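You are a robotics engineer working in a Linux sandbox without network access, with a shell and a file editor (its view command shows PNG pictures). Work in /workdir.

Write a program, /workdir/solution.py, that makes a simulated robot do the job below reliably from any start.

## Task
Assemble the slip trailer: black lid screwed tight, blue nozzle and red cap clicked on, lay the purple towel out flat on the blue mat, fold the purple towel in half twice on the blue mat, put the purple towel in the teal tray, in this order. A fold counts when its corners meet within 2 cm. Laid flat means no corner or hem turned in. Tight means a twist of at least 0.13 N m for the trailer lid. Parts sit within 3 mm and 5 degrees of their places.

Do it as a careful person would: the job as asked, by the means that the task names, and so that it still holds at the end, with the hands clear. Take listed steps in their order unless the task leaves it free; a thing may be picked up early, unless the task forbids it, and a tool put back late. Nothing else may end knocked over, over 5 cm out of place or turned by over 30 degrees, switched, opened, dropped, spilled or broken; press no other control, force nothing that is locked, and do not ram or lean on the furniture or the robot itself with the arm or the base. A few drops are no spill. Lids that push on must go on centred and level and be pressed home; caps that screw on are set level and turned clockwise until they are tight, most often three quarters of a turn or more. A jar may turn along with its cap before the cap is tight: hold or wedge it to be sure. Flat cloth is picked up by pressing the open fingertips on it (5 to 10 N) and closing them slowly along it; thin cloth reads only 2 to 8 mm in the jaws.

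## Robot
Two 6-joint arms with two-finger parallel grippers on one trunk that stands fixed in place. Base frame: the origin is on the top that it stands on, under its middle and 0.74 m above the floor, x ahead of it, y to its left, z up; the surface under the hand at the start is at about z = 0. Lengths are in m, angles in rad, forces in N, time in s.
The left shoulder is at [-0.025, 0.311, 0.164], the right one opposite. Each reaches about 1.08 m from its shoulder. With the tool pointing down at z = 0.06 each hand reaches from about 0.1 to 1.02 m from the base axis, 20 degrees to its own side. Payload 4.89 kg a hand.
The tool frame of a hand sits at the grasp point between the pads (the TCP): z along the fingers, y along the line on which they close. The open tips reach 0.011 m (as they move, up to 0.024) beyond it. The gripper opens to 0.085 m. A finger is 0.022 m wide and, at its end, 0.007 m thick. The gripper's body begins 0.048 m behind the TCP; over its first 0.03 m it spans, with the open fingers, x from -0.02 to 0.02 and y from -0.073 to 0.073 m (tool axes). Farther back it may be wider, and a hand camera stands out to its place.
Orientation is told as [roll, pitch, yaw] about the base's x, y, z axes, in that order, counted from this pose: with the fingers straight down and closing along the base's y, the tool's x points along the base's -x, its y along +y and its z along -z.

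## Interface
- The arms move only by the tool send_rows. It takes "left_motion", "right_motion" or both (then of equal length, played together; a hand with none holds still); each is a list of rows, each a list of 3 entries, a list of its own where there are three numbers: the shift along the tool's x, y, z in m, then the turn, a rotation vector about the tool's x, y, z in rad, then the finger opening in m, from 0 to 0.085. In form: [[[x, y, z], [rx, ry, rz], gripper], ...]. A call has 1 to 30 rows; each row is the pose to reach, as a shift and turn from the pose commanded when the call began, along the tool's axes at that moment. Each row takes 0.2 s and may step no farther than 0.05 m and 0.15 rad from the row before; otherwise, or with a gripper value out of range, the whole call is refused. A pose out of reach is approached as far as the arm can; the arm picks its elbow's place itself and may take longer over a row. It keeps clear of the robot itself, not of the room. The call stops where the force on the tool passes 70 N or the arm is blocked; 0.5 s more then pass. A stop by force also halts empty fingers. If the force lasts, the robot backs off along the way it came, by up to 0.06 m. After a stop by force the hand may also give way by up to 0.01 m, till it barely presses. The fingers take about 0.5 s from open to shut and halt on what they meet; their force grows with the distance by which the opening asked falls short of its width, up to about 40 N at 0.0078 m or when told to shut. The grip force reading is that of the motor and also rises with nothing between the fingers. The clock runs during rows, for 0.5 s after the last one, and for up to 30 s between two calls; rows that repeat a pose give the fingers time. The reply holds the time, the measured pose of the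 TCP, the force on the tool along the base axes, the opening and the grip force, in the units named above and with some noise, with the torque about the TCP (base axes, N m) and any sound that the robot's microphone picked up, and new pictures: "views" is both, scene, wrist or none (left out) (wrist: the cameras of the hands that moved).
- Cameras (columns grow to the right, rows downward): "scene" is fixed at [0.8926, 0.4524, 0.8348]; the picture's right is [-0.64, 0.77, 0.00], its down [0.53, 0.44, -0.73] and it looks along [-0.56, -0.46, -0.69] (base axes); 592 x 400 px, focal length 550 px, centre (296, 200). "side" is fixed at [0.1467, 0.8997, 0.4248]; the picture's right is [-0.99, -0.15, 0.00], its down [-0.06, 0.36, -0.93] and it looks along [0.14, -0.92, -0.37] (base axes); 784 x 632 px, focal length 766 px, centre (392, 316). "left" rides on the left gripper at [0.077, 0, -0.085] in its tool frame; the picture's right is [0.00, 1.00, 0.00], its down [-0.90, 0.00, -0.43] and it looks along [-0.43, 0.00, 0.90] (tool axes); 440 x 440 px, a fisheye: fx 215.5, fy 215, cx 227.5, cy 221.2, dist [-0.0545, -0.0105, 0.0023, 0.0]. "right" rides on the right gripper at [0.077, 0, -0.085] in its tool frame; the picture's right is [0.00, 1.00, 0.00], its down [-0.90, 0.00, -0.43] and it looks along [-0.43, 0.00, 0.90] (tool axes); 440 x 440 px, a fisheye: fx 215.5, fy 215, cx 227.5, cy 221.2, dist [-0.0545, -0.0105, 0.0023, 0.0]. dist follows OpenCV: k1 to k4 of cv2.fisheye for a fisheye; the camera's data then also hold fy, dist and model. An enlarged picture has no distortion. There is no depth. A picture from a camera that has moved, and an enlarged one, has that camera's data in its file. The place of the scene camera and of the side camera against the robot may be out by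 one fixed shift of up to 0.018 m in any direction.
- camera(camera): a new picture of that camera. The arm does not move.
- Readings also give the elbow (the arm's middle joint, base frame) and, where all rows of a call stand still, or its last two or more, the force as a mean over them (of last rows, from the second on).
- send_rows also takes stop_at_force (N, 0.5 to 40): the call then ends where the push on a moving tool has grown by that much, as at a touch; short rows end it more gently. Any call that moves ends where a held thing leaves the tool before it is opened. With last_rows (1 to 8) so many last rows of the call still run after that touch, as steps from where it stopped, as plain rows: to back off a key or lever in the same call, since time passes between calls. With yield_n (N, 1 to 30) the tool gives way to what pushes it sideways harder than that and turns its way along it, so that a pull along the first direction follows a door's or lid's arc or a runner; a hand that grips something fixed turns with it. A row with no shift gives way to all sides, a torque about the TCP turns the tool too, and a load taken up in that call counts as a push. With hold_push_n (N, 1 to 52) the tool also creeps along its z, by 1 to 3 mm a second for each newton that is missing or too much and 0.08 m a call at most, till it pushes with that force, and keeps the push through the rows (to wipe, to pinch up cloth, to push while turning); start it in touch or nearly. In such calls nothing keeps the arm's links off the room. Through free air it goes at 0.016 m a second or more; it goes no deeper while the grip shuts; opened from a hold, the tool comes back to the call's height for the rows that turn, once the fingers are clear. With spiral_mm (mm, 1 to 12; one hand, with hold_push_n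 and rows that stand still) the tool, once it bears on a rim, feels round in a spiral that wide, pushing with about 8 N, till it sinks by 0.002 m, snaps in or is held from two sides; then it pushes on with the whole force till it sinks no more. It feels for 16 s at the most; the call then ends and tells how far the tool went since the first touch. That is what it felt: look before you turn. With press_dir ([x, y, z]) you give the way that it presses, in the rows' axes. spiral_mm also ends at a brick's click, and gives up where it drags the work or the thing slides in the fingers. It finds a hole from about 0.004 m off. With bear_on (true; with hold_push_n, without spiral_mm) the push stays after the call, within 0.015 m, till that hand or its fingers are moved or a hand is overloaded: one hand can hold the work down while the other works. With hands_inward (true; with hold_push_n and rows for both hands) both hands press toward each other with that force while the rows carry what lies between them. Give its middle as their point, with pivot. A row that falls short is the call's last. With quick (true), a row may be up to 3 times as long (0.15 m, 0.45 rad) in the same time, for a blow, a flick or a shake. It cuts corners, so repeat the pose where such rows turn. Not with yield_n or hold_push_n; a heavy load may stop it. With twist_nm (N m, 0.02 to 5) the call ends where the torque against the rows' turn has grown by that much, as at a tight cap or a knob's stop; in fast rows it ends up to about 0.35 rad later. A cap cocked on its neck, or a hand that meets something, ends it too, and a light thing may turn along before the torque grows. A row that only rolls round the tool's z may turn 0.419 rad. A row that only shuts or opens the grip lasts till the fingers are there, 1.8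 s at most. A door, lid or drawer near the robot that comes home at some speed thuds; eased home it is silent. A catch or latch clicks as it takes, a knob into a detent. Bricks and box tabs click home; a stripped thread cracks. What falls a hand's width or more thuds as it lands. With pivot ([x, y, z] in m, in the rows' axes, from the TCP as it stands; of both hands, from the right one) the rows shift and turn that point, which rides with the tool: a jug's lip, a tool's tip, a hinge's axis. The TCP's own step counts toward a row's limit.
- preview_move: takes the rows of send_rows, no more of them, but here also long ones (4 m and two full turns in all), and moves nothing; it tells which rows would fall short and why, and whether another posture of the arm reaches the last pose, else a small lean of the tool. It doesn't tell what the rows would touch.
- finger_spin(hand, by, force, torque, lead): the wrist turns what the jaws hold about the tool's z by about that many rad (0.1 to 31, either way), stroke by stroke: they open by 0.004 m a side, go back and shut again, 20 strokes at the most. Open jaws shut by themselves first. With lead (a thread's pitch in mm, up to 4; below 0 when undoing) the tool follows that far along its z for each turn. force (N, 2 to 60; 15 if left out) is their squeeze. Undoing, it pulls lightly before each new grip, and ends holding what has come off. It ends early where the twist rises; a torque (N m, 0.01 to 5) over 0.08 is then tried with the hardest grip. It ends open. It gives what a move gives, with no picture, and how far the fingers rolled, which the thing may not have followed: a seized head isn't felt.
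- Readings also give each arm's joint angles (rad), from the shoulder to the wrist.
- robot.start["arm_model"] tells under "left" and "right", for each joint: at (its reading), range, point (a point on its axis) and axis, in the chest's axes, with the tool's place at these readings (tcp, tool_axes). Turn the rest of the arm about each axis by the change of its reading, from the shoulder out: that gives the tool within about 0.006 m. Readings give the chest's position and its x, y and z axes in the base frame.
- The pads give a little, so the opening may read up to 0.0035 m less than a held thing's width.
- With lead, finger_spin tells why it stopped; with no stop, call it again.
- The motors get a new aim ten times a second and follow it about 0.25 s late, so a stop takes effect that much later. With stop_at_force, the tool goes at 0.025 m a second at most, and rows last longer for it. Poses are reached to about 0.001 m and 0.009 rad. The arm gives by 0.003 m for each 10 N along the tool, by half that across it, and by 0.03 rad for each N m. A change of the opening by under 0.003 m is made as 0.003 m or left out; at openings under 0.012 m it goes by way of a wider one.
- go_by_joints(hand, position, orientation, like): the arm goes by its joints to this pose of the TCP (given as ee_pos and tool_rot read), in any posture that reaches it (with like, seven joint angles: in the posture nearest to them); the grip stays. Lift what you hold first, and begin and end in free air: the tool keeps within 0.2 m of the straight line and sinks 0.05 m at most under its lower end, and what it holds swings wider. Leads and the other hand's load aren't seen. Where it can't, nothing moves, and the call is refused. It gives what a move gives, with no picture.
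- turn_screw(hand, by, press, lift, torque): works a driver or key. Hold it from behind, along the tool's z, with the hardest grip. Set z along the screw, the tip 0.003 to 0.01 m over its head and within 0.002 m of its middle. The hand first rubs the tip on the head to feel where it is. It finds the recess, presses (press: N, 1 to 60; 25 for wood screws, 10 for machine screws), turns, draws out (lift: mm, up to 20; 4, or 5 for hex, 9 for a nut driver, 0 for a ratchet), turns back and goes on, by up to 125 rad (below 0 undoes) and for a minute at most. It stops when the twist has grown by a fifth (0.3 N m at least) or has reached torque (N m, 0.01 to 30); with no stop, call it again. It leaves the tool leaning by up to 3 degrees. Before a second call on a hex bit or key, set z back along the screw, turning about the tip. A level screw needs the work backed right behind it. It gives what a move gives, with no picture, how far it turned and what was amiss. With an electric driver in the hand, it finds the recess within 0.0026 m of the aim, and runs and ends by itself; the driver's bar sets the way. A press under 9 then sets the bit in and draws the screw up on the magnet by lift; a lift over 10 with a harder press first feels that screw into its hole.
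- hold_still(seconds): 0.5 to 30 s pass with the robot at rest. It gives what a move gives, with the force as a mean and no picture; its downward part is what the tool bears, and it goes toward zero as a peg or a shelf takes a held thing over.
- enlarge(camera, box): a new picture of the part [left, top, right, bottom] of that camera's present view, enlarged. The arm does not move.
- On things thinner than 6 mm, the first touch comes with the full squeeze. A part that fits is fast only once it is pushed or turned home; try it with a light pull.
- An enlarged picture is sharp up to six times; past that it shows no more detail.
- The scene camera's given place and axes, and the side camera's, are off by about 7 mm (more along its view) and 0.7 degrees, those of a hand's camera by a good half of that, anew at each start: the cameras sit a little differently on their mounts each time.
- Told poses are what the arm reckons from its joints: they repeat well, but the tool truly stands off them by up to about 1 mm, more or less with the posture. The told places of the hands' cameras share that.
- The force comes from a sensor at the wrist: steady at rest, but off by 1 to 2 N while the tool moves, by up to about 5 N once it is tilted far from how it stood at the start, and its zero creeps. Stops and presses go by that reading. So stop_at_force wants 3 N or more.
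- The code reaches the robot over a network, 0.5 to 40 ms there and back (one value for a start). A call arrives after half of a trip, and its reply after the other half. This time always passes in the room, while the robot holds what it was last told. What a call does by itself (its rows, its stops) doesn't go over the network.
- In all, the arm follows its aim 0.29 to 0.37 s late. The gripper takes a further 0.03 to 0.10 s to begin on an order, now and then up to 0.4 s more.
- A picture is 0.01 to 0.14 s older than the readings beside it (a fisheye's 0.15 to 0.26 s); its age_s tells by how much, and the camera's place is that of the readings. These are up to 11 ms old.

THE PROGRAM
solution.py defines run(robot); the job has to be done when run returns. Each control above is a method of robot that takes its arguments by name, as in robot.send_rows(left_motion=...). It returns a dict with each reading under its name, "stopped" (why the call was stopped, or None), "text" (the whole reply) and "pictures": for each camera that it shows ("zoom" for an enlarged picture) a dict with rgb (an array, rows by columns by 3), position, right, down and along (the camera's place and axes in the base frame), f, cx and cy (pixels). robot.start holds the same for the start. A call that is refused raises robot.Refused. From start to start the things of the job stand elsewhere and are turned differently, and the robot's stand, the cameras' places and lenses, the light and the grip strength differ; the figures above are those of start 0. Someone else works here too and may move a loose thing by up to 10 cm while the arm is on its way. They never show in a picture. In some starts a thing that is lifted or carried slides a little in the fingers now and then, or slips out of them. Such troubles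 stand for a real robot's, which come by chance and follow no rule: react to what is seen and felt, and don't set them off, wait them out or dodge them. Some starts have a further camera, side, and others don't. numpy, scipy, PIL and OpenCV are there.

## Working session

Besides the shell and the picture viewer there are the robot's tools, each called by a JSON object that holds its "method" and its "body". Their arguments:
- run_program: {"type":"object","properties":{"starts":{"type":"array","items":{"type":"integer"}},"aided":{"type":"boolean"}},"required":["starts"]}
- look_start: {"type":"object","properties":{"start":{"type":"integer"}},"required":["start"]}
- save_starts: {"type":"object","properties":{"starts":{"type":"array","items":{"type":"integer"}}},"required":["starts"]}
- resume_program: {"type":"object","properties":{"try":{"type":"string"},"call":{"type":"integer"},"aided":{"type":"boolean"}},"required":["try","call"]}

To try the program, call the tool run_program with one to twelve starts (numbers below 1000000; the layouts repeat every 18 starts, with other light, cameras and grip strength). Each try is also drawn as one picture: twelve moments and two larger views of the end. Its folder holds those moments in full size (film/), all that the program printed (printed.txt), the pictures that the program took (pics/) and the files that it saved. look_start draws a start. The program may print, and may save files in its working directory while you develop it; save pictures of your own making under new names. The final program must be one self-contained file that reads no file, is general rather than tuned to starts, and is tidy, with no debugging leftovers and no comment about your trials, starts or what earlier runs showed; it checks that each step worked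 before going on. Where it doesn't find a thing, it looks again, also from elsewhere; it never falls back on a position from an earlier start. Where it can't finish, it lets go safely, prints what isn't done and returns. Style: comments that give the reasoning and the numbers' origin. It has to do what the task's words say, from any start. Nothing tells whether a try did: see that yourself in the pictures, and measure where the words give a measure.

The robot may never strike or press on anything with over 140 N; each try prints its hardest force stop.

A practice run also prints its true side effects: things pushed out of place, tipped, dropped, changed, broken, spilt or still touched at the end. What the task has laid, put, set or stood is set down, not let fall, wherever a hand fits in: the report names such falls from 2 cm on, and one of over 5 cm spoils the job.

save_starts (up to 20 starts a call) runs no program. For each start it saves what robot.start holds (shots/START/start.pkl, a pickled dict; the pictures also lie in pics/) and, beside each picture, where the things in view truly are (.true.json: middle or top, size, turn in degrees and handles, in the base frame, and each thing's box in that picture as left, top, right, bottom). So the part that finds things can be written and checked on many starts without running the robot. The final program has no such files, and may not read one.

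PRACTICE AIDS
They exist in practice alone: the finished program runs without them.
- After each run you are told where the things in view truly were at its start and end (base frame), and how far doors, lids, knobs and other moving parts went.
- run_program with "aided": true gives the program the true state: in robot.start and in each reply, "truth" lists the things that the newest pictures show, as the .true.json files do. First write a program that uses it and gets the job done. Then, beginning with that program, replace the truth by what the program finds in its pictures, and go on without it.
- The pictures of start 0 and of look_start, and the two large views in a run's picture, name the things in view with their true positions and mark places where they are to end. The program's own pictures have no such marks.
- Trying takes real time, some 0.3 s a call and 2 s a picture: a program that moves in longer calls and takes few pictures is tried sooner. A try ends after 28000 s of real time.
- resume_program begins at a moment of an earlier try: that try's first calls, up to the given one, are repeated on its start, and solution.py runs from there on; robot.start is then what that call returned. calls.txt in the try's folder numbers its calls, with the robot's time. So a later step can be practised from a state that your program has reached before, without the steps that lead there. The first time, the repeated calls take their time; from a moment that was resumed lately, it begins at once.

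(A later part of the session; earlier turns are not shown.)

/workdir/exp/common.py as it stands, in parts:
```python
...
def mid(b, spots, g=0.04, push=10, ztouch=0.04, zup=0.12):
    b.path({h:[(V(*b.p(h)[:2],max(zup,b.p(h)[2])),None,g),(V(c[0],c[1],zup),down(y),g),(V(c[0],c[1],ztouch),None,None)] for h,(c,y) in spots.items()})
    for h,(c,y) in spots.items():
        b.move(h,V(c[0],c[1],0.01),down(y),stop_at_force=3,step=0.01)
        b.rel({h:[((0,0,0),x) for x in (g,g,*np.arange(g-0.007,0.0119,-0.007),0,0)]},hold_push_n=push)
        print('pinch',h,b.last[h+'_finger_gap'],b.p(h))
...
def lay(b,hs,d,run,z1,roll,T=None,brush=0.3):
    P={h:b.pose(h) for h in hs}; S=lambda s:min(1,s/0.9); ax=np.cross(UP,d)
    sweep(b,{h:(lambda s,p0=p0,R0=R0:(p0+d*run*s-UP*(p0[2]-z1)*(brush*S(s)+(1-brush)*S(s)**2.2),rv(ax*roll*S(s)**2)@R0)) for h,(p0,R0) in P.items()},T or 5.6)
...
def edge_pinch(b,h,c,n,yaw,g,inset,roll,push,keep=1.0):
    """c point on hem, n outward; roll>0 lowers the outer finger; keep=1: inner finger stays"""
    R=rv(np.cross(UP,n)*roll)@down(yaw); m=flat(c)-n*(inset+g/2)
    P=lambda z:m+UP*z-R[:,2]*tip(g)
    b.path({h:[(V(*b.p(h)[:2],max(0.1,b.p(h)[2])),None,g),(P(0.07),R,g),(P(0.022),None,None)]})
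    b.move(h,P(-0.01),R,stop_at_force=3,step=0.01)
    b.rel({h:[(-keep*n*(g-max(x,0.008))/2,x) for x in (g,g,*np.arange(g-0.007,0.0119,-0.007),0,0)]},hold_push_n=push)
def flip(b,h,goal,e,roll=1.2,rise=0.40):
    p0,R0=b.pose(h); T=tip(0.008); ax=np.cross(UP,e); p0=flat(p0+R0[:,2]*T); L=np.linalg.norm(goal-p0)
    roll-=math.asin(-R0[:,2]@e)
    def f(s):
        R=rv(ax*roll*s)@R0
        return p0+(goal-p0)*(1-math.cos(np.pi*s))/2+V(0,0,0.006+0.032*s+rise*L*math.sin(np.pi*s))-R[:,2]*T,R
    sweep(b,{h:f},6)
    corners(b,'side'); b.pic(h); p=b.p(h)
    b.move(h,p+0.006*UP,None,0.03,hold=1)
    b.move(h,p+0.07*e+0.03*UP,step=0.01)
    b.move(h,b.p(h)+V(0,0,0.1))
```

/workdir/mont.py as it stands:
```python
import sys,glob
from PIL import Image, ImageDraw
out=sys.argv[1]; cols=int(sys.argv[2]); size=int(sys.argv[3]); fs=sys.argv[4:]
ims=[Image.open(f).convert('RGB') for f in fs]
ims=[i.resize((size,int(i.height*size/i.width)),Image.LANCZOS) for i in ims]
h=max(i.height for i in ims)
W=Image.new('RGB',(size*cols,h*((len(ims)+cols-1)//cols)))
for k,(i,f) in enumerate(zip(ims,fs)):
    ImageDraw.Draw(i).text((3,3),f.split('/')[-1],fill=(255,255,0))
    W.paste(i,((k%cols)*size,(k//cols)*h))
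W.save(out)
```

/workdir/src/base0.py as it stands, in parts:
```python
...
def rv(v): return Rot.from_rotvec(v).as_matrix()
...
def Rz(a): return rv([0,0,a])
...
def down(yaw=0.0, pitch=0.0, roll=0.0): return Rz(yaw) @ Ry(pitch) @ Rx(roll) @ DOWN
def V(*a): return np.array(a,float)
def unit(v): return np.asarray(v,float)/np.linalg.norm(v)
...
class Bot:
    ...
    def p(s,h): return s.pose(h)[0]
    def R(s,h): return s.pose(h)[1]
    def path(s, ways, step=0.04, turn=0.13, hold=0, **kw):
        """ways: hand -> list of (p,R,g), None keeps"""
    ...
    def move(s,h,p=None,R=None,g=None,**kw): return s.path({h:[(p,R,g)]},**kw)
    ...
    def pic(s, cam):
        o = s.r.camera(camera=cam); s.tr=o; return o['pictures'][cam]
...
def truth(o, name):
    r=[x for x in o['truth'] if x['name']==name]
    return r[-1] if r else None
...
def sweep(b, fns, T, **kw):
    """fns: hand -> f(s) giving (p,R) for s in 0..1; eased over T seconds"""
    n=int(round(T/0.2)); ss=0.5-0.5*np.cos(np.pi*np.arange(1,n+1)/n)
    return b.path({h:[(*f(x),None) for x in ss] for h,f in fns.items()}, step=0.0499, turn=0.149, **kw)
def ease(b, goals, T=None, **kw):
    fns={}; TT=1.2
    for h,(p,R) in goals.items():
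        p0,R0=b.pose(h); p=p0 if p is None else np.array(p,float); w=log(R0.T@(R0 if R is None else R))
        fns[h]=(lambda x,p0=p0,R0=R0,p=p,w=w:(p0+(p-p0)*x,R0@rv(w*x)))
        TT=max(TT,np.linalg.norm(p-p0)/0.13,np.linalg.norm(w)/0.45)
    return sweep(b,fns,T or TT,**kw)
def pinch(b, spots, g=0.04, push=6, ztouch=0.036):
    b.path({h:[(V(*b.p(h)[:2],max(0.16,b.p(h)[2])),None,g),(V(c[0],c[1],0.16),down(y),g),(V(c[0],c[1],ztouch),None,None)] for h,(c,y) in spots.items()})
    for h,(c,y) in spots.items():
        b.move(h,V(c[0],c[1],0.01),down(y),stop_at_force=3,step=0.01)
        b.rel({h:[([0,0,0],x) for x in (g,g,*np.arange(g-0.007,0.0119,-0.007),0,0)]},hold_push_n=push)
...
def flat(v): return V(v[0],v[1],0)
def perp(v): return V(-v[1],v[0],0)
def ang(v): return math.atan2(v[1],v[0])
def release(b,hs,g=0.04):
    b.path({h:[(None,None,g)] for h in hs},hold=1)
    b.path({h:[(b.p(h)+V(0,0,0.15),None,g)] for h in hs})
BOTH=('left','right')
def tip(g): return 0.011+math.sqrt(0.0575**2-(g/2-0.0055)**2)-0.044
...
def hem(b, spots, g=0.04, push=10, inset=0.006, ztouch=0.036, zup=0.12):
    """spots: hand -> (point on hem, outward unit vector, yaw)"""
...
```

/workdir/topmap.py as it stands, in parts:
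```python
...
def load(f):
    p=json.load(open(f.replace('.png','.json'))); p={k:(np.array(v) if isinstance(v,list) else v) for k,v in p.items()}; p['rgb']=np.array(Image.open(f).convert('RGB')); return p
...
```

```bash
cd /workdir && cat exp/e11.py exp/e14.py exp/e15.py exp/e19.py exp/e21.py; ls runs/024*/pics runs/021*/pics
```

```text
def corners(b,cam='scene'): return np.array(towel(b,cam)['own_corners'])
def run(robot):
    b=Bot(robot); t=truth(robot.start,'purple towel'); C=np.array(t['own_corners']); M=np.array(truth(robot.start,'blue mat')['top'])
    pinch(b,{'left':(C[2]+V(-0.02,0.002,0),0.0)})
    ease(b,{'left':(V(0.33,M[1]+0.03,0.52),None)})
    ease(b,{'left':(M+V(0.0,-0.16,0.52),down(np.pi/2))})
    ease(b,{'left':(M+V(0.0,-0.16,0.47),None)})
    p0=b.p('left')
    sweep(b,{'left':lambda s:(p0+V(0,0.39*s,-0.36*s**1.2),down(np.pi/2))},4)
    b.move('right',V(M[0],M[1]-0.17,0.25),down(-np.pi/2),0.04); C=corners(b,'right')
    d=unit(flat(C[0]-b.p('left')))
    pinch(b,{'right':(C[0]-0.022*d,ang(d))})
    ease(b,{'left':(M+V(0.17,0.22,0.3),down(np.pi/2)),'right':(M+V(0.17,-0.215,0.3),down(-np.pi/2))})
    ease(b,{h:(flat(b.p(h))+V(0,0,0.235),None) for h in BOTH})
    ease(b,{h:(flat(b.p(h))+V(-0.24,0,0.035),None) for h in BOTH},T=3)
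    release(b,['right'])
    b.move('right',M+V(0.05,-0.08,0.25),down(-0.5)); C=corners(b,'right')
    L=b.p('left'); k=min((1,3),key=lambda k:abs(np.linalg.norm(flat(C[k]-L))-0.375))
    d=unit(unit(flat(C[k]-C[0]))+unit(flat(C[k]-C[2])))
    pinch(b,{'right':(C[k]-0.022*d,ang(d))})
    ease(b,{'left':(M+V(-0.06,0.175,0.34),down(np.pi/4)),'right':(M+V(-0.06,-0.175,0.34),down(-np.pi/4))})
    corners(b); 
    ease(b,{h:(flat(b.p(h))+V(0,0,0.27),None) for h in BOTH})
    ease(b,{h:(flat(b.p(h))+V(0.26,0,0.03),None) for h in BOTH},T=3.6)
    corners(b)
    release(b,BOTH)
    b.move('right',V(0.45,-0.3,0.3),down())
    overview(b,p=M+V(0.05,0,0.36))
def look(b,M):
    b.path({'right':[(V(0.45,-0.3,0.3),down(),None)],'left':[(M+V(0.08,0,0.36),down(),0.085)]})
    C=corners(b,'left'); b.pic('side'); return C
def run(robot):
    b=Bot(robot); h='right'; M=V(0.42,0.125,0)
    C=corners(b,'right'); k=3
    e1=unit(flat(C[k]-C[2])); e2=perp(e1)*np.sign(perp(e1)@(C[k]-C[0]))
    hem(b,{h:(C[k]-0.014*e1,e2,ang(e1))})
    ease(b,{'left':(M+V(-0.06,0.178,0.34),down(np.pi/4)),'right':(M+V(-0.06,-0.178,0.34),down(-np.pi/2))})
    corners(b); 
    ease(b,{h:(flat(b.p(h))+V(0,0,0.27),None) for h in BOTH})
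    ease(b,{h:(flat(b.p(h))+V(0.25,0,0.03),None) for h in BOTH},T=3.6)
    corners(b)
    release(b,BOTH)
    C=look(b,M)
    # fold 1: 2,3 -> 1,0
    e=unit(flat(C[2]-C[3])); n=-perp(e)
    hem(b,{'left':(C[2]-0.014*e,n,ang(e)),'right':(C[3]+0.014*e,n,ang(-e))})
    goal={'left':flat(C[1]-0.014*e+0.012*n),'right':flat(C[0]+0.014*e+0.012*n)}
    def arc(h):
        p0,R0=b.pose(h); p0=flat(p0); L=np.linalg.norm(goal[h]-p0)
        return lambda s:(p0+(goal[h]-p0)*(1-math.cos(np.pi*s))/2+V(0,0,0.028+0.01*s+0.36*L*math.sin(np.pi*s)),R0)
    sweep(b,{h:arc(h) for h in BOTH},5)
    corners(b,'side'); b.pic('left')
    release(b,BOTH)
    C=look(b,M)
def look(b,M):
    b.path({'right':[(V(0.45,-0.3,0.3),down(),None)],'left':[(M+V(0.08,0,0.33),down(),0.085)]})
    C=corners(b,'left'); b.pic('side'); return C
def mid(b, spots, g=0.04, push=10, ztouch=0.04, zup=0.12):
    b.path({h:[(V(*b.p(h)[:2],max(zup,b.p(h)[2])),None,g),(V(c[0],c[1],zup),down(y),g),(V(c[0],c[1],ztouch),None,None)] for h,(c,y) in spots.items()})
    for h,(c,y) in spots.items():
        b.move(h,V(c[0],c[1],0.01),down(y),stop_at_force=3,step=0.01)
        b.rel({h:[((0,0,0),x) for x in (g,g,*np.arange(g-0.007,0.0119,-0.007),0,0)]},hold_push_n=push)
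        print('pinch',h,b.last[h+'_finger_gap'],b.p(h))
def run(robot):
    b=Bot(robot); M=V(0.42,0.125,0)
    C=corners(b,'left')
    a,c=flat(C[1]+C[2])/2,flat(C[0]+C[3])/2; e=unit(a-c); W=np.linalg.norm(a-c)/2-0.014
    mid(b,{'left':(a-0.014*e,ang(e)),'right':(c+0.014*e,ang(-e))})
    ease(b,{'left':(M+V(0.07,W,0.18),down(np.pi/2)),'right':(M+V(0.07,-W,0.18),down(-np.pi/2))})
    ease(b,{h:(b.p(h)+V(-0.09,0,0),None) for h in BOTH})
    corners(b,'side')
    ease(b,{h:(flat(b.p(h))+V(0.17,0,0.034),None) for h in BOTH},T=3.6)
    corners(b,'side')
    release(b,BOTH)
    C=look(b,M)
    a,c=flat(C[1]+C[2])/2,flat(C[0]+C[3])/2; e=unit(a-c); n=-perp(e)
    h='left'
    mid(b,{h:((a+c)/2+0.062*n,ang(n))},g=0.06,ztouch=0.05)
    b.pic('left')
    ease(b,{h:(b.p(h)+V(0,0,0.22),None)},views='wrist'); corners(b,'side'); b.pic('scene')
    ease(b,{h:(b.p(h)+V(0,0.12,0),None)},views='wrist')
    ease(b,{h:(flat(b.p(h))+V(0,-0.24,0.042),None)},T=4,views='wrist')
    release(b,[h],0.05)
    C=look(b,M)
def run(robot):
    b=Bot(robot); M=V(0.42,0.125,0)
    C=corners(b,'left')
    near,far=flat(C[0]+C[1])/2,flat(C[2]+C[3])/2; e=unit(far-near); W=np.linalg.norm(far-near)/2-0.014
    b.move('left',V(0.6,0.2,0.25),down(ang(e)))
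    mid(b,{'left':(far-0.014*e,ang(e)),'right':(near+0.014*e,ang(e))})
    ease(b,{h:(flat(b.p(h))+0.24*UP,None) for h in BOTH})
    ease(b,{'left':(M+V(W+0.03,0.17,0.225),down(0)),'right':(M+V(-W+0.03,0.17,0.225),down(0))})
    corners(b,'side')
    lay(b,BOTH,V(0,-1,0),0.29,0.034,0)
    release(b,BOTH)
    C=look(b,M)
    op=flat(C.mean(0)); e=perp(unit(flat(C[2]+C[3]-C[0]-C[1])))
    b.move('left',V(0.45,0.3,0.25),down(-np.pi/2))
    mid(b,{'left':(op-0.018*e,ang(-e)),'right':(op-0.17*e,ang(e))},g=0.05,ztouch=0.05)
    ease(b,{h:(flat(b.p(h))+0.18*UP,None) for h in BOTH})
    ease(b,{'left':(M+V(-0.13,0.076,0.16),down(-np.pi/2)),'right':(M+V(-0.13,-0.076,0.16),down(np.pi/2))})
    spread(corners(b,'side'))
    lay(b,BOTH,V(1,0,0),0.22,0.04,0.95)
    spread(corners(b,'side'))
    slide_off(b,BOTH,V(1,0,0))
    C=look(b,M); spread(C)
def run(robot):
    b=Bot(robot); M=V(0.42,0.125,0)
    b.move('left',V(0.45,0.3,0.25)); k=0
    for d,g,ins,roll,push,keep in ((0.02,0.056,-0.006,0.09,10,1),(0.02,0.056,-0.006,0.09,10,1),(0.02,0.056,-0.006,0.0,10,1),(0.02,0.056,0.004,0.0,10,1),(0.02,0.056,0.004,0.0,20,1),(0.02,0.044,-0.006,0.12,10,1),(0.02,0.056,-0.006,0.15,10,1),(0.035,0.056,0.004,0.0,10,0),(0.02,0.07,-0.006,0.08,10,1),(0.02,0.044,-0.006,0.12,10,1)):
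        h=BOTH[k%2]; k+=1; C=np.array(truth(b.r.camera(camera='side'),'purple towel')['own_corners'])
        B,A=flat(C[1]+C[2])/2,flat(C[0]+C[3])/2; e=unit(B-A); n=-perp(e); ix=[1,2] if h=='left' else [0,3]
        o=e if h=='left' else -e; c=(B if h=='left' else A); c=c+o*max((C[i]-c)@o for i in ix)
        edge_pinch(b,h,c+d*n,o,ang(n),g,ins,roll,push,keep); g0=b.last[h+'_finger_gap']; p=b.p(h); b.zoom_at(h,flat(p),60)
        b.move(h,p+0.06*UP-0.01*o,hold=1,views='wrist'); b.zoom_at(h,b.p(h)-0.02*UP,60); D=np.array(truth(b.r.camera(camera='side'),'purple towel')['own_corners'])
        print(h,d,g,ins,roll,push,keep,'gap',g0,b.last[h+'_finger_gap'],'z',p[2],'was',C[ix].ravel(),'lifted',D[ix].ravel())
        b.move(h,p+0.004*UP,views='wrist'); b.move(h,p+0.004*UP+0.02*o,None,0.055,hold=1); b.move(h,b.p(h)+0.07*UP)
runs/021_start0/pics:
047_side.json
047_side.png
048_left.json
048_left.png
060_side.json
060_side.png
067_left.json
067_left.png
068_side.json
068_side.png
080_side.json
080_side.png
083_side.json
083_side.png
089_left.json
089_left.png
090_side.json
090_side.png

runs/024_start0/pics:
068_left.json
068_left.png
069_left.json
069_left.png
075_left.json
075_left.png
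078_side.json
078_side.png
079_left.json
079_left.png
085_left.json
085_left.png
086_side.json
086_side.png
092_right.json
092_right.png
094_scene.json
094_scene.png
100_scene.json
100_scene.png
104_right.json
104_right.png
105_zoom.json
105_zoom.png
```

```bash
cd /workdir && ls runs/024_start0 && cat exp/e20.py && cat exp/e17.py && python3 mont.py v/m.png 4 400 runs/024_start0/pics/0{68,69,75,79,85}_left.png runs/024_start0/pics/0{78,86}_side.png runs/021_start0/pics/067_left.png
```

```text
calls.txt
film
film.png
log.txt
pics
printed.txt
solution.py
def run(robot):
    b=Bot(robot); M=V(0.42,0.125,0); h='left'
    C=corners(b,'left'); b.move('right',V(0.4,-0.5,0.35))
    B,A=flat(C[1]+C[2])/2,flat(C[0]+C[3])/2; e=unit(B-A); n=-perp(e); g=0.056; ins=-0.006; d=0.022
    edge_pinch(b,h,A+d*n,-e,ang(n),g,ins,0.12,10); b.pic(h); print(b.last[h+'_finger_gap'])
    a=(b.p(h)+b.R(h)[:,2]*tip(0.008)-A)@e
    flip(b,h,B+d*n-a*e,e)
    C=look(b,M); spread(C); b.move('left',V(0.4,0.6,0.35))
    c=flat(C.mean(0)); h='right'
    edge_pinch(b,h,c+0.05*n,e,ang(n),0.065,-0.006,0.15,10); b.pic(h); print(b.last[h+'_finger_gap'])
    ease(b,{h:(b.p(h)+V(0,-0.06,0.22),down(ang(n)))}); spread(corners(b,'scene'))
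    T=V(0.489,-0.382,0); y=math.radians(5); u=V(math.cos(y),math.sin(y),0)
    ease(b,{h:(V(0.42,-0.1,0.33),down(y-np.pi/2))})
    ease(b,{h:(T-0.085*u+V(0,0,0.25),None)})
    ease(b,{h:(T-0.085*u+V(0,0,0.2),None)})
    p0,R0=b.pose(h)
    sweep(b,{h:lambda s:(p0+0.135*u*math.sin(s*np.pi/2)-UP*0.158*(0.3*s+0.7*(1-math.cos(s*np.pi/2))),R0)},4)
    spread(corners(b,'scene'))
    b.path({h:[(b.p(h)+u*(g-0.015)/2,None,g) for g in (0.025,0.035,0.045,0.055,0.065,0.065)]}); b.move(h,b.p(h)+V(0,0,0.15)); b.move(h,T+V(0.05,0,0.18),down()); spread(corners(b,h)); b.zoom('scene',[20,120,220,280])
def run(robot):
    b=Bot(robot); M=V(0.42,0.125,0); h='left'
    C=corners(b,'left'); b.move('right',V(0.4,-0.5,0.35))
    a,c=flat(C[1]+C[2])/2,flat(C[0]+C[3])/2; e=unit(a-c); n=-perp(e)
    mid(b,{h:((a+c)/2+0.045*n+0.002*e,ang(n))},g=0.06,ztouch=0.05)
    ease(b,{h:(b.p(h)+V(0,0,0.22),None)})
    ease(b,{h:(M+V(-0.2,-0.04,0.22),down(np.pi/2))}); corners(b,'scene')
    p0,R0=b.pose(h); S=lambda s:min(1,s/0.9)
    sweep(b,{h:lambda s:(p0+V(0.31*s,0,-0.18*(0.3*S(s)+0.7*S(s)**2.2)),Ry(1.05*S(s)**2)@R0)},5.6)
    spread(corners(b,'side'))
    b.move(h,g=0.03,hold=1); b.move(h,b.p(h)+V(0.04,0,0.02),step=0.02); b.move(h,b.p(h)+V(0,0,0.15))
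    C=look(b,M); spread(C); b.move('left',V(0.4,0.6,0.35))
    c=flat(C.mean(0)); h='right'
    mid(b,{h:(c+V(0.04,0.05,0),np.pi/2)},g=0.06,ztouch=0.06); b.pic(h)
    ease(b,{h:(b.p(h)+V(0,0,0.22),None)}); spread(corners(b,'scene'))
    T=V(0.489,-0.382,0); y=math.radians(5); u=-V(math.cos(y),math.sin(y),0)
    ease(b,{h:(V(0.42,-0.1,0.33),down(y+np.pi/2))})
    ease(b,{h:(T-0.085*u+V(0,0,0.25),None)})
    ease(b,{h:(T-0.085*u+V(0,0,0.2),None)})
    p0,R0=b.pose(h)
    sweep(b,{h:lambda s:(p0+0.13*u*math.sin(s*np.pi/2)-UP*0.155*(0.3*s+0.7*(1-math.cos(s*np.pi/2))),R0)},4)
    spread(corners(b,'scene'))
    b.path({h:[(b.p(h)+u*(g-0.015)/2,None,g) for g in (0.025,0.035,0.045,0.055,0.065,0.065)]}); b.move(h,b.p(h)+V(0,0,0.15)); b.move(h,T+V(0.05,0,0.18),down()); spread(corners(b,h)); b.zoom('scene',[20,120,220,280])
```

View /workdir/v/m.png

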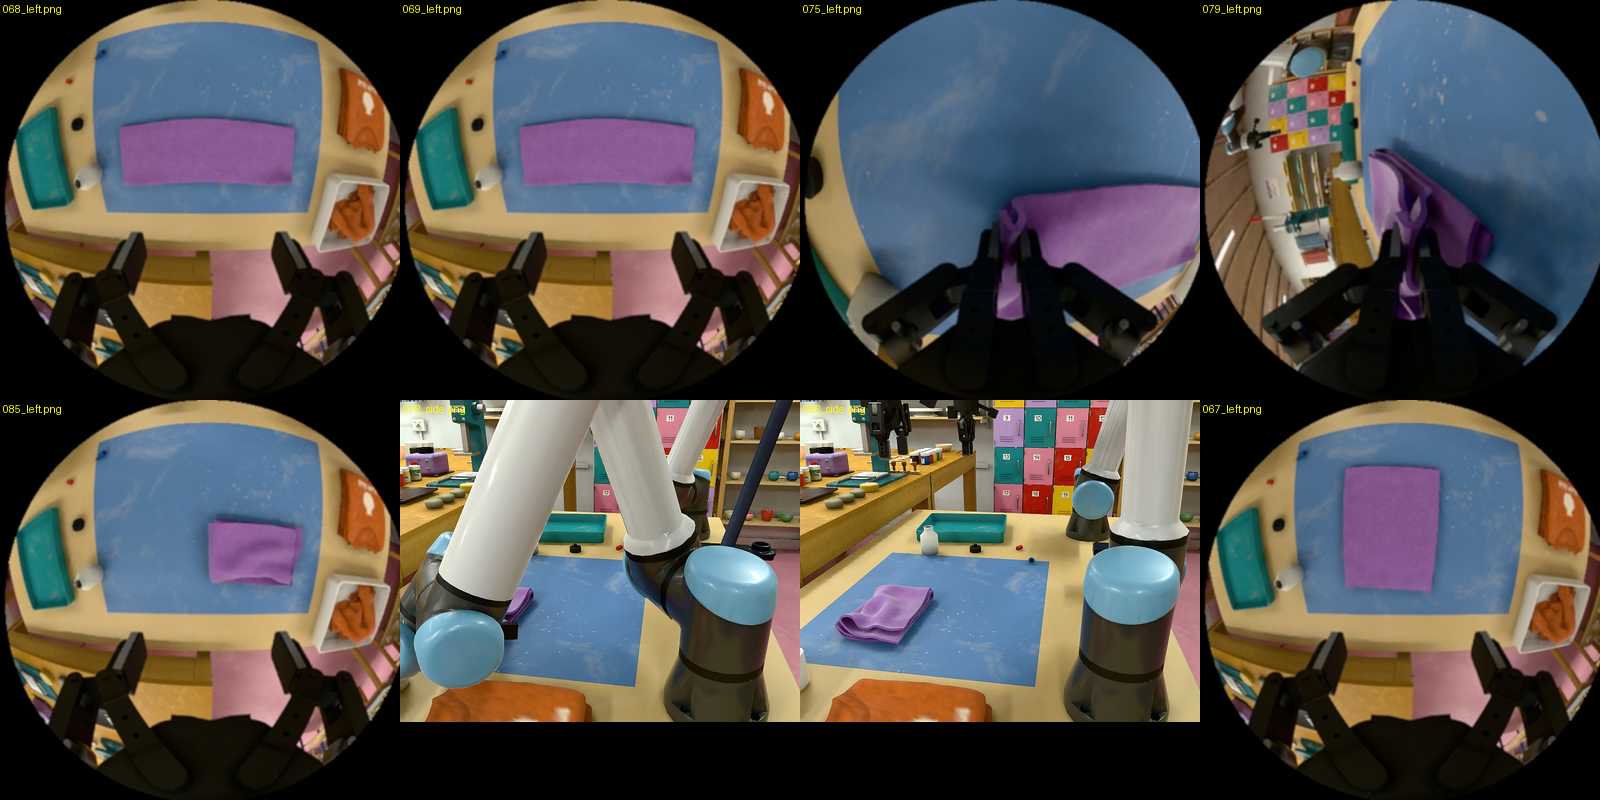

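```bash
cd /workdir
cat >> exp/common.py <<'E'
import os,json
def claim():
    Q=json.load(open('/workdir/exp/queue.json'))
    for k,v in enumerate(Q):
        try: os.mkdir('/workdir/exp/claimed/%d'%k)
        except OSError: continue
        print('VARIANT',v); return v
    print('VARIANT last',Q[-1]); return Q[-1]
def cq(b,cam='scene'):
    b.pic(cam); t=truth(b.tr,'purple towel'); return np.array(t['own_corners'])
def rel(C,k=None,tag=''):
    k=int(np.argmin(C[:,2])) if k is None else k
    D=C[:,None]-C[None]
    print(tag,'ref',k,C[k],'others',[(i,*np.round(1e3*(C[i]-C[k])).astype(int).tolist()) for i in range(4) if i!=k],'xy %.1f 3d %.1f'%(1e3*np.linalg.norm(D[...,:2],axis=2).max(),1e3*np.linalg.norm(D,axis=2).max()))
E
sed -i 's/^        print(.pinch.,h,b.last\[h+._finger_gap.\],b.p(h))/        print("pinch",h[0],b.last[h+"_finger_gap"],end="; ")/' exp/common.py
cat > exp/e23.py <<'E'
def look(b,M):
    b.path({'right':[(V(0.45,-0.3,0.3),down(),None)],'left':[(M+V(0.12,0,0.27),down(),0.085)]})
    return cq(b,'left')
def run(robot):
    b=Bot(robot); M=V(0.42,0.125,0); v=claim()
    C=cq(b,'left')
    near,far=flat(C[0]+C[1])/2,flat(C[2]+C[3])/2; e=unit(far-near); n=perp(e); W=np.linalg.norm(far-near)/2-0.014
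    b.move('left',V(0.6,0.2,0.25),down(ang(e)))
    o,d=v['o']*1e-3,v['d']*1e-3
    mid(b,{'left':(far-0.014*e+(o-d)*n,ang(e)),'right':(near+0.014*e+(o+d)*n,ang(e))})
    ease(b,{h:(flat(b.p(h))+0.24*UP,None) for h in BOTH})
    c0=(b.p('left')+b.p('right'))/2; c1=M+V(-0.09,0,0.24); a0=ang(e); S={'left':1,'right':-1}
    sweep(b,{h:(lambda s,h=h:(c0+(c1-c0)*s+S[h]*W*Rz(a0+(np.pi/2-a0)*s)[:,0],down(a0+(np.pi/2-a0)*s))) for h in BOTH},4)
    ease(b,{h:(b.p(h)-0.015*UP,None) for h in BOTH})
    lay(b,BOTH,V(1,0,0),0.29,0.034,0)
    release(b,BOTH)
    C=look(b,M); print('F1 top-bottom far',1e3*(C[2]-C[3]),'near',1e3*(C[1]-C[0]))
    h='left'; b.move('right',V(0.4,-0.5,0.35))
    B,A=flat(C[3]),flat(C[0]); e=unit(B-A); n=-perp(e); g=0.056; ins=-0.006; d=v.get('dd',22)*1e-3
    edge_pinch(b,h,A+d*n,-e,ang(n),g,ins,0.12,10); print('gap',b.last[h+'_finger_gap'])
    a=(b.p(h)+b.R(h)[:,2]*tip(0.008)-A)@e
    flip(b,h,B+d*n-a*e+v.get('over',0)*1e-3*e,e)
    C=look(b,M); rel(C,3,'F2'); b.pic('side')
E
sed -i "s/    corners(b,'side'); b.pic(h); p=b.p(h)/    b.pic(h); p=b.p(h)/" exp/common.py
cat > q.sh <<'E'
#!/bin/bash
# q.sh EXPFILE 'JSON list of variants'
cd /workdir; cat src/base0.py src/kin0.py exp/common.py $1 > solution.py; rm -rf exp/claimed; mkdir exp/claimed; echo "$2" > exp/queue.json; python3 -m py_compile solution.py; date
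E
chmod +x q.sh; ./q.sh exp/e23.py '[{"o":4,"d":0,"over":5},{"o":4,"d":3,"over":5}]'
```

```text
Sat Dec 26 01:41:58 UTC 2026
```

```bash
cd /workdir && sed -i 's/(o-d)\*n,ang(e)),.right.:(near+0.014\*e+(o+d)\*n/(o+d)*n,ang(e)),"right":(near+0.014*e+(o-d)*n/' exp/e23.py && grep -n "mid(b" exp/e23.py && ./q.sh exp/e23.py '[{"o":4,"d":0,"over":5},{"o":4,"d":3,"over":5}]'
```

```text
10:    mid(b,{'left':(far-0.014*e+(o+d)*n,ang(e)),"right":(near+0.014*e+(o-d)*n,ang(e))})
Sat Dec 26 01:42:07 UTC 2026
```

{"method": "resume_program", "body": {"try": "015_start0", "call": 33, "aided": true}}

```text
start 0: the program ran to its end; ended at 133 s after 27 calls; force stops 0; side effects: none; picture: runs/026_start0/film.png
truly, at the start (base frame, m): slip trailer bottle middle [0.543, -0.162, 0.042], turned 14.0 degrees; trailer lid middle [0.409, -0.198, 0.013], turned -108.0 degrees; trailer nozzle middle [0.233, -0.135, 0.007], turned -75.0 degrees; nozzle cap middle [0.278, -0.233, 0.008], turned 59.0 degrees; purple towel middle [0.3, 0.172, 0.021], its own corners [[0.219, 0.154, 0.003], [0.323, 0.248, 0.004], [0.432, 0.155, 0.003], [0.239, 0.075, 0.003]], 29% lying open; blue mat top [0.42, 0.125, 0.0], turned -90.0 degrees; teal tray top [0.489, -0.382, 0.004], turned -85.0 degrees; teal tray middle [0.489, -0.382, 0.02], turned 5.0 degrees
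truly, at the end (base frame, m): slip trailer bottle middle [0.543, -0.162, 0.042], turned 14.0 degrees; trailer lid middle [0.409, -0.198, 0.013], turned -108.0 degrees; trailer nozzle middle [0.233, -0.135, 0.007], turned -75.0 degrees; nozzle cap middle [0.278, -0.233, 0.008], turned 59.0 degrees; purple towel middle [0.525, 0.174, 0.015], its own corners [[0.45, 0.245, 0.023], [0.444, 0.261, 0.021], [0.433, 0.249, 0.009], [0.442, 0.243, 0.003]], 27% lying open; blue mat top [0.42, 0.125, 0.0], turned -90.0 degrees; teal tray top [0.489, -0.382, 0.004], turned -85.0 degrees; teal tray middle [0.489, -0.382, 0.02], turned 5.0 degrees; clay pat middle [0.86, -0.275, 0.134], turned -79.0 degrees; clay pat middle [0.86, -0.35, 0.134], turned -81.0 degrees
VARIANT {'o': 4, 'd': 0, 'over': 5}
pinch l 0.0041; pinch r 0.0041; F1 top-bottom far [-9.  7.  7.] near [-10.   8.   6.]
gap 0.0076
F2 ref 3 [0.442 0.243 0.003] others [(0, 8, 2, 20), (1, 2, 18, 18), (2, -9, 6, 6)] xy 18.1 3d 25.5
```

{"method": "resume_program", "body": {"try": "015_start0", "call": 33, "aided": true}}

```text
start 0: the program ran to its end; ended at 133 s after 27 calls; force stops 0; side effects: none; picture: runs/027_start0/film.png
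truly, at the start (base frame, m): slip trailer bottle middle [0.543, -0.162, 0.042], turned 14.0 degrees; trailer lid middle [0.409, -0.198, 0.013], turned -108.0 degrees; trailer nozzle middle [0.233, -0.135, 0.007], turned -75.0 degrees; nozzle cap middle [0.278, -0.233, 0.008], turned 59.0 degrees; purple towel middle [0.3, 0.172, 0.021], its own corners [[0.219, 0.154, 0.003], [0.323, 0.248, 0.004], [0.432, 0.155, 0.003], [0.239, 0.075, 0.003]], 29% lying open; blue mat top [0.42, 0.125, 0.0], turned -90.0 degrees; teal tray top [0.489, -0.382, 0.004], turned -85.0 degrees; teal tray middle [0.489, -0.382, 0.02], turned 5.0 degrees
truly, at the end (base frame, m): slip trailer bottle middle [0.543, -0.162, 0.042], turned 14.0 degrees; trailer lid middle [0.409, -0.198, 0.013], turned -108.0 degrees; trailer nozzle middle [0.233, -0.135, 0.007], turned -75.0 degrees; nozzle cap middle [0.278, -0.233, 0.008], turned 59.0 degrees; purple towel middle [0.523, 0.172, 0.015], its own corners [[0.445, 0.242, 0.026], [0.441, 0.258, 0.021], [0.43, 0.246, 0.01], [0.438, 0.239, 0.003]], 26% lying open; blue mat top [0.42, 0.125, 0.0], turned -90.0 degrees; teal tray top [0.489, -0.382, 0.004], turned -85.0 degrees; teal tray middle [0.489, -0.382, 0.02], turned 5.0 degrees; clay pat middle [0.86, -0.275, 0.134], turned -79.0 degrees; clay pat middle [0.86, -0.35, 0.134], turned -81.0 degrees
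VARIANT {'o': 4, 'd': 3, 'over': 5}
pinch l 0.0041; pinch r 0.0041; F1 top-bottom far [-8.  8.  8.] near [-9. 11.  6.]
gap 0.0089
F2 ref 3 [0.438 0.239 0.003] others [(0, 7, 3, 23), (1, 3, 19, 18), (2, -8, 7, 7)] xy 19.2 3d 26.3
```

```bash
cd /workdir; ls -ld --time-style=full-iso runs/02[67]* exp/claimed/*; python3 mont.py v/m.png 4 400 $(ls runs/02[67]*/pics/*.png | grep -v /000_ | grep -v scene| tail -12)
```

```text
drwxr-xr-x 2 agent agent 4096 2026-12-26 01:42:31.673348922 +0000 exp/claimed/0
drwxr-xr-x 2 agent agent 4096 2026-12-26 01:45:46.177356031 +0000 exp/claimed/1
drwxr-xr-x 4 agent agent 4096 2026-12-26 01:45:31.445355493 +0000 runs/026_start0
drwxr-xr-x 4 agent agent 4096 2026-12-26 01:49:56.777365190 +0000 runs/027_start0
```

View /workdir/v/m.png

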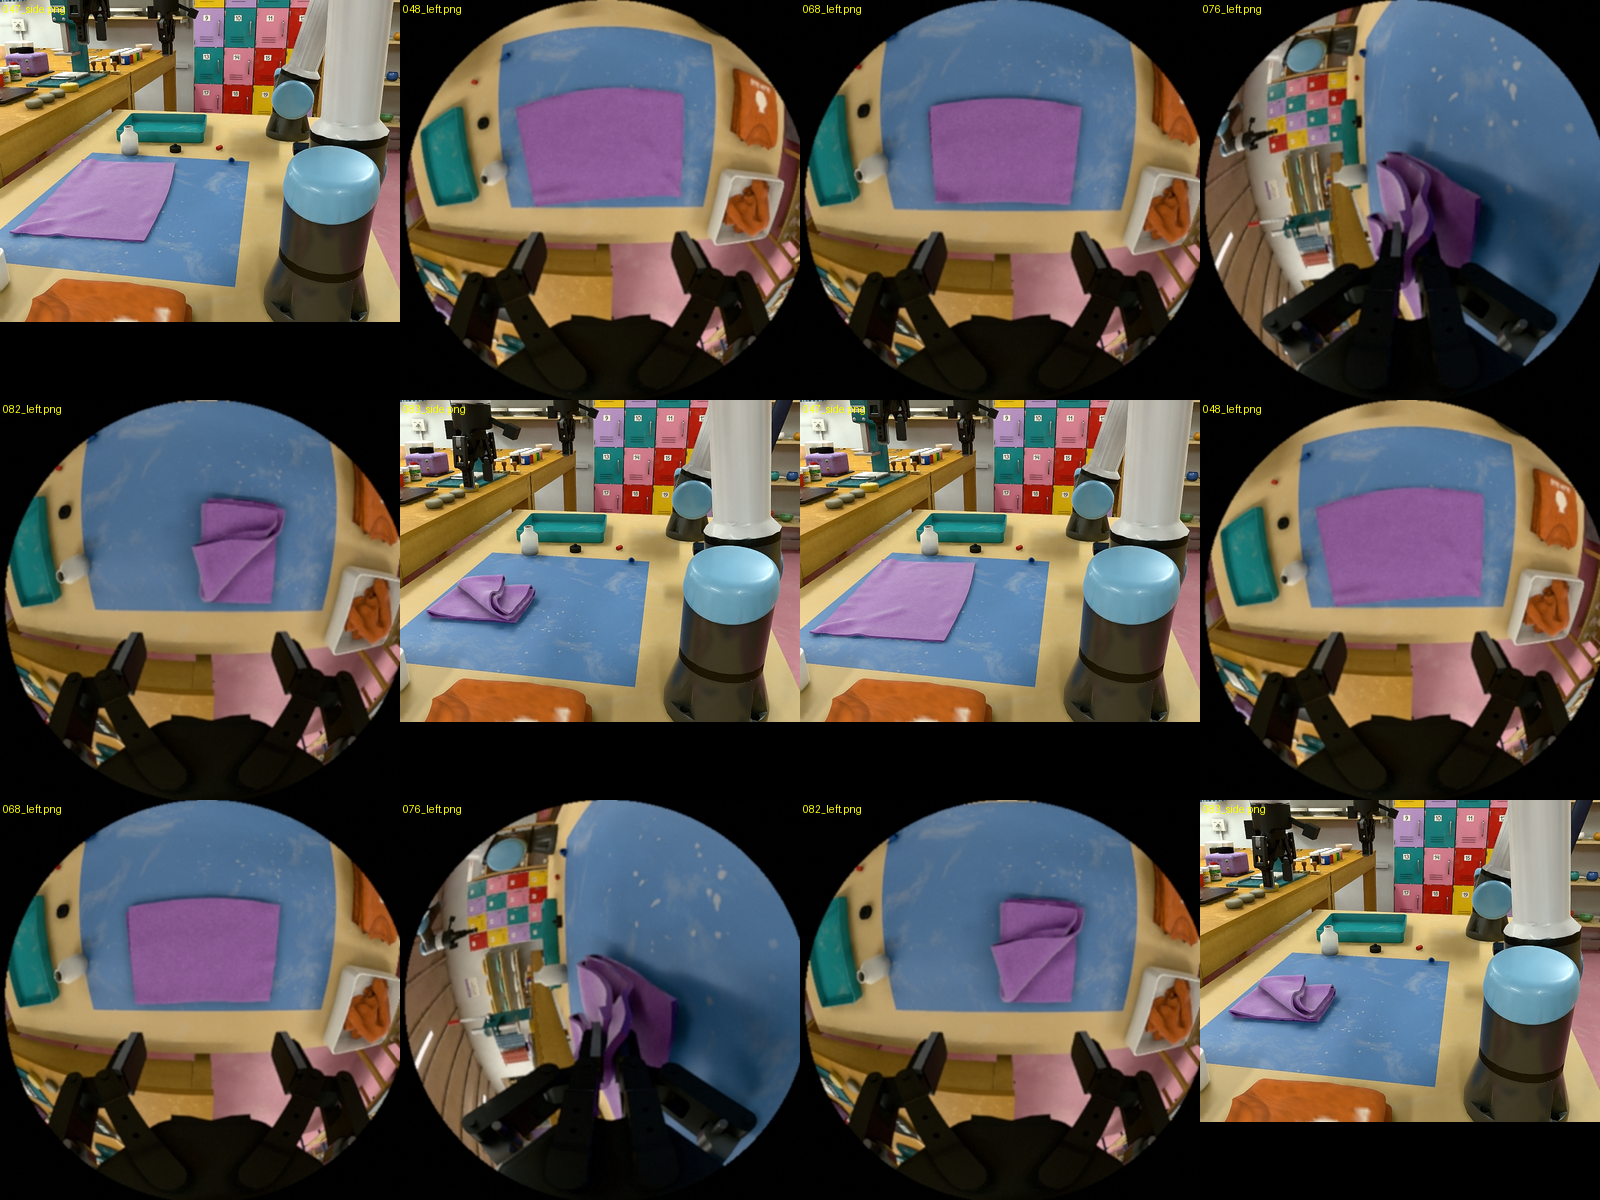

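```bash
cd /workdir
cat >> exp/common.py <<'E'
TIP=tip(0.008)
def tipp(b,h): return b.p(h)+b.R(h)[:,2]*TIP
def smooth(x): x=min(1,max(0,x)); return x*x*(3-2*x)
def lay2(b,hs,d,run,z1,roll0,roll1=0.0,T=5.6,brush=0.3,keep=0.6):
    """fingertips go down to z1 while dragging run along d; rolled roll0 (wrist leading) while the free end lands"""
    ax=np.cross(UP,d); P={h:(tipp(b,h),b.R(h)) for h in hs}; S=lambda s:min(1,s/0.9)
    def at(p,R0,a): R=rv(ax*a)@R0; return p-R[:,2]*TIP,R
    if roll0: sweep(b,{h:(lambda s,p0=p0,R0=R0:at(p0,R0,roll0*s)) for h,(p0,R0) in P.items()},max(1.2,roll0/0.4))
    sweep(b,{h:(lambda s,p0=p0,R0=R0:at(p0+d*run*s-UP*(p0[2]-z1)*(brush*S(s)+(1-brush)*S(s)**2.2),R0,roll0+(roll1-roll0)*smooth((s-0.9*keep)/(1-0.9*keep)))) for h,(p0,R0) in P.items()},T)
def flatten(b,M,C,W=0.18):
    pinch(b,{'left':(C[2]+V(-0.02,0.002,0),0.0)},push=10)
    ease(b,{'left':(V(0.33,M[1]+0.03,0.52),None)})
    ease(b,{'left':(M+V(0.0,-0.16,0.52),down(np.pi/2))})
    ease(b,{'left':(M+V(0.0,-0.16,0.47),None)})
    p0=b.p('left')
    sweep(b,{'left':lambda s:(p0+V(0,0.39*s,-0.36*s**1.2),down(np.pi/2))},4)
    b.move('right',V(M[0],M[1]-0.17,0.25),down(-np.pi/2),0.04); C=cq(b,'right')
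    d=unit(flat(C[0]-b.p('left')))
    pinch(b,{'right':(C[0]-0.022*d,ang(d))},push=10)
    ease(b,{'left':(M+V(0.17,0.22,0.3),down(np.pi/2)),'right':(M+V(0.17,-0.215,0.3),down(-np.pi/2))})
    ease(b,{h:(flat(b.p(h))+V(0,0,0.235),None) for h in BOTH})
    ease(b,{h:(flat(b.p(h))+V(-0.24,0,0.035),None) for h in BOTH},T=3)
    release(b,['right'])
    b.move('right',M+V(0.05,-0.08,0.25),down(-0.5)); C=cq(b,'right'); k=3
    e1=unit(flat(C[k]-C[2])); e2=perp(e1)*np.sign(perp(e1)@(C[k]-C[0]))
    hem(b,{'right':(C[k]-0.014*e1,e2,ang(e1))})
    ease(b,{'left':(M+V(-0.06,W,0.34),down(np.pi/4)),'right':(M+V(-0.06,-W,0.34),down(-np.pi/2))})
    ease(b,{h:(flat(b.p(h))+V(0,0,0.27),None) for h in BOTH})
    ease(b,{h:(flat(b.p(h))+V(0.25,0,0.03),None) for h in BOTH},T=3.6)
    release(b,BOTH)
def look(b,M):
    b.path({'right':[(V(0.45,-0.3,0.3),down(),None)],'left':[(M+V(0.10,0,0.27),down(),0.085)]})
    return cq(b,'left')
def flip2(b,h,goal,e,roll=1.2,rise=0.40,s0=0.0,start=None):
    """goal: fingertip place; the arc runs from start (on the mat) and is joined at s0"""
    p0=flat(tipp(b,h)) if start is None else start; R0=b.R(h); ax=np.cross(UP,e); L=np.linalg.norm(goal-p0)
    r0=math.asin(-R0[:,2]@e); R0=rv(-ax*r0)@R0
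    def f(s):
        R=rv(ax*(r0+(roll-r0)*max(0,(s-s0)/(1-s0))))@R0
        return p0+(goal-p0)*(1-math.cos(np.pi*s))/2+V(0,0,0.006+0.032*s+rise*L*math.sin(np.pi*s))-R[:,2]*TIP,R
    if s0: ease(b,{h:f(s0)})
    sweep(b,{h:lambda s:f(s0+(1-s0)*s)},6*(1-s0)+s0*2)
    p=b.p(h)
    b.move(h,p+0.006*UP,None,0.03,hold=1)
    b.move(h,p+0.07*e+0.03*UP,step=0.01)
    b.move(h,b.p(h)+V(0,0,0.1))
E
python3 - <<'E'
import re
s=open('/workdir/src/base0.py').read()
s=s.replace("print('pinch',h,b.last[h+'_finger_gap'],b.p(h))","print('hem',h[0],b.last[h+'_finger_gap'],end='; ')")
open('/workdir/src/base0.py','w').write(s)
E
cat > exp/e24.py <<'E'
def run(robot):
    b=Bot(robot); v=claim(); M=np.array(truth(robot.start,'blue mat')['top'])
    flatten(b,M,np.array(truth(robot.start,'purple towel')['own_corners']))
    C=look(b,M); d=lambda i,j:round(1e3*np.linalg.norm(C[i]-C[j])); print('FLAT',d(0,1),d(3,2),d(1,2),d(0,3),'diag',d(0,2),d(1,3),C[:,2])
    X=V(1,0,0); S={'left':1,'right':-1}
    if v['opt']=='B':
        near,far=flat(C[0]+C[1])/2,flat(C[2]+C[3])/2; e=unit(far-near); W=np.linalg.norm(far-near)/2-0.014
        b.move('left',V(0.6,0.2,0.25),down(ang(e)))
        mid(b,{'left':(far-0.014*e,ang(e)),"right":(near+0.014*e,ang(e))})
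        ease(b,{h:(flat(b.p(h))+0.24*UP,None) for h in BOTH})
        c0=(b.p('left')+b.p('right'))/2; c1=M+V(-0.13,0,0.225); a0=ang(e)
        sweep(b,{h:(lambda s,h=h:(c0+(c1-c0)*s+S[h]*W*Rz(a0+(np.pi/2-a0)*s)[:,0],down(a0+(np.pi/2-a0)*s))) for h in BOTH},4)
        lay2(b,BOTH,X,0.27,0.011,v['kroll']); iA,iB,iC,iD=3,2,1,0; L=0.265
    else:
        a,c=flat(C[1]+C[2])/2,flat(C[0]+C[3])/2; e=unit(a-c); W=np.linalg.norm(a-c)/2-0.014
        mid(b,{'left':(a-0.014*e,ang(e)),'right':(c+0.014*e,ang(-e))})
        ease(b,{h:(M+V(0.07,S[h]*W-0.02,0.18),down(S[h]*np.pi/2)) for h in BOTH})
        ease(b,{h:(flat(b.p(h))+V(-0.16,0,0.16),None) for h in BOTH})
        lay2(b,BOTH,X,0.19,0.011,v['kroll']); iA,iB,iC,iD=2,1,0,3; L=0.395
    release(b,BOTH)
    C=look(b,M); print('F1 B-A',1e3*(C[iB]-C[iA]),'C-D',1e3*(C[iC]-C[iD]))
    h='left'; b.move('right',V(0.4,-0.5,0.35))
    B,A=flat(C[iA]),flat(C[iD]); e=unit(B-A); n=-perp(e); g=0.056; ins=-0.006; dd=v['dd']*1e-3
    edge_pinch(b,h,A+dd*n,-e,ang(n),g,ins,0.12,10); print('gap',b.last[h+'_finger_gap'])
    a=(tipp(b,h)-A)@e; st=flat(tipp(b,h))
    if 'relay' in v:
        top=st+e*(L-0.03); 
        ease(b,{h:(top+UP*(L-a+0.04),down(ang(n)))},T=5)
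        lay2(b,[h],-e,L*0.62,L*0.40,v['relay'],0.0,T=4.4,brush=0.6,keep=0.5)
        C=cq(b,'scene'); print('RELAY B-A',1e3*(C[iB]-C[iA]),'A moved',1e3*(flat(C[iA])-B)); b.pic('side'); B=flat(C[iA])
        goal=B+dd*n-a*e+v.get('over',0)*1e-3*e
        flip2(b,h,goal,e,s0=0.5,start=goal-e*(L-2*a))
    else: flip2(b,h,B+dd*n-a*e+v.get('over',0)*1e-3*e,e)
    C=look(b,M); rel(C,iA,'F2'); b.pic('side')
E
./q.sh exp/e24.py '[{"opt":"A","kroll":1.2,"dd":25},{"opt":"A","kroll":0,"dd":50,"relay":0},{"opt":"A","kroll":1.2,"dd":50,"relay":0},{"opt":"B","kroll":1.2,"dd":75},{"opt":"B","kroll":1.2,"dd":90,"relay":0.7},{"opt":"B","kroll":0.8,"dd":55}]'
```

```text
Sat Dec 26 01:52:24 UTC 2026
```

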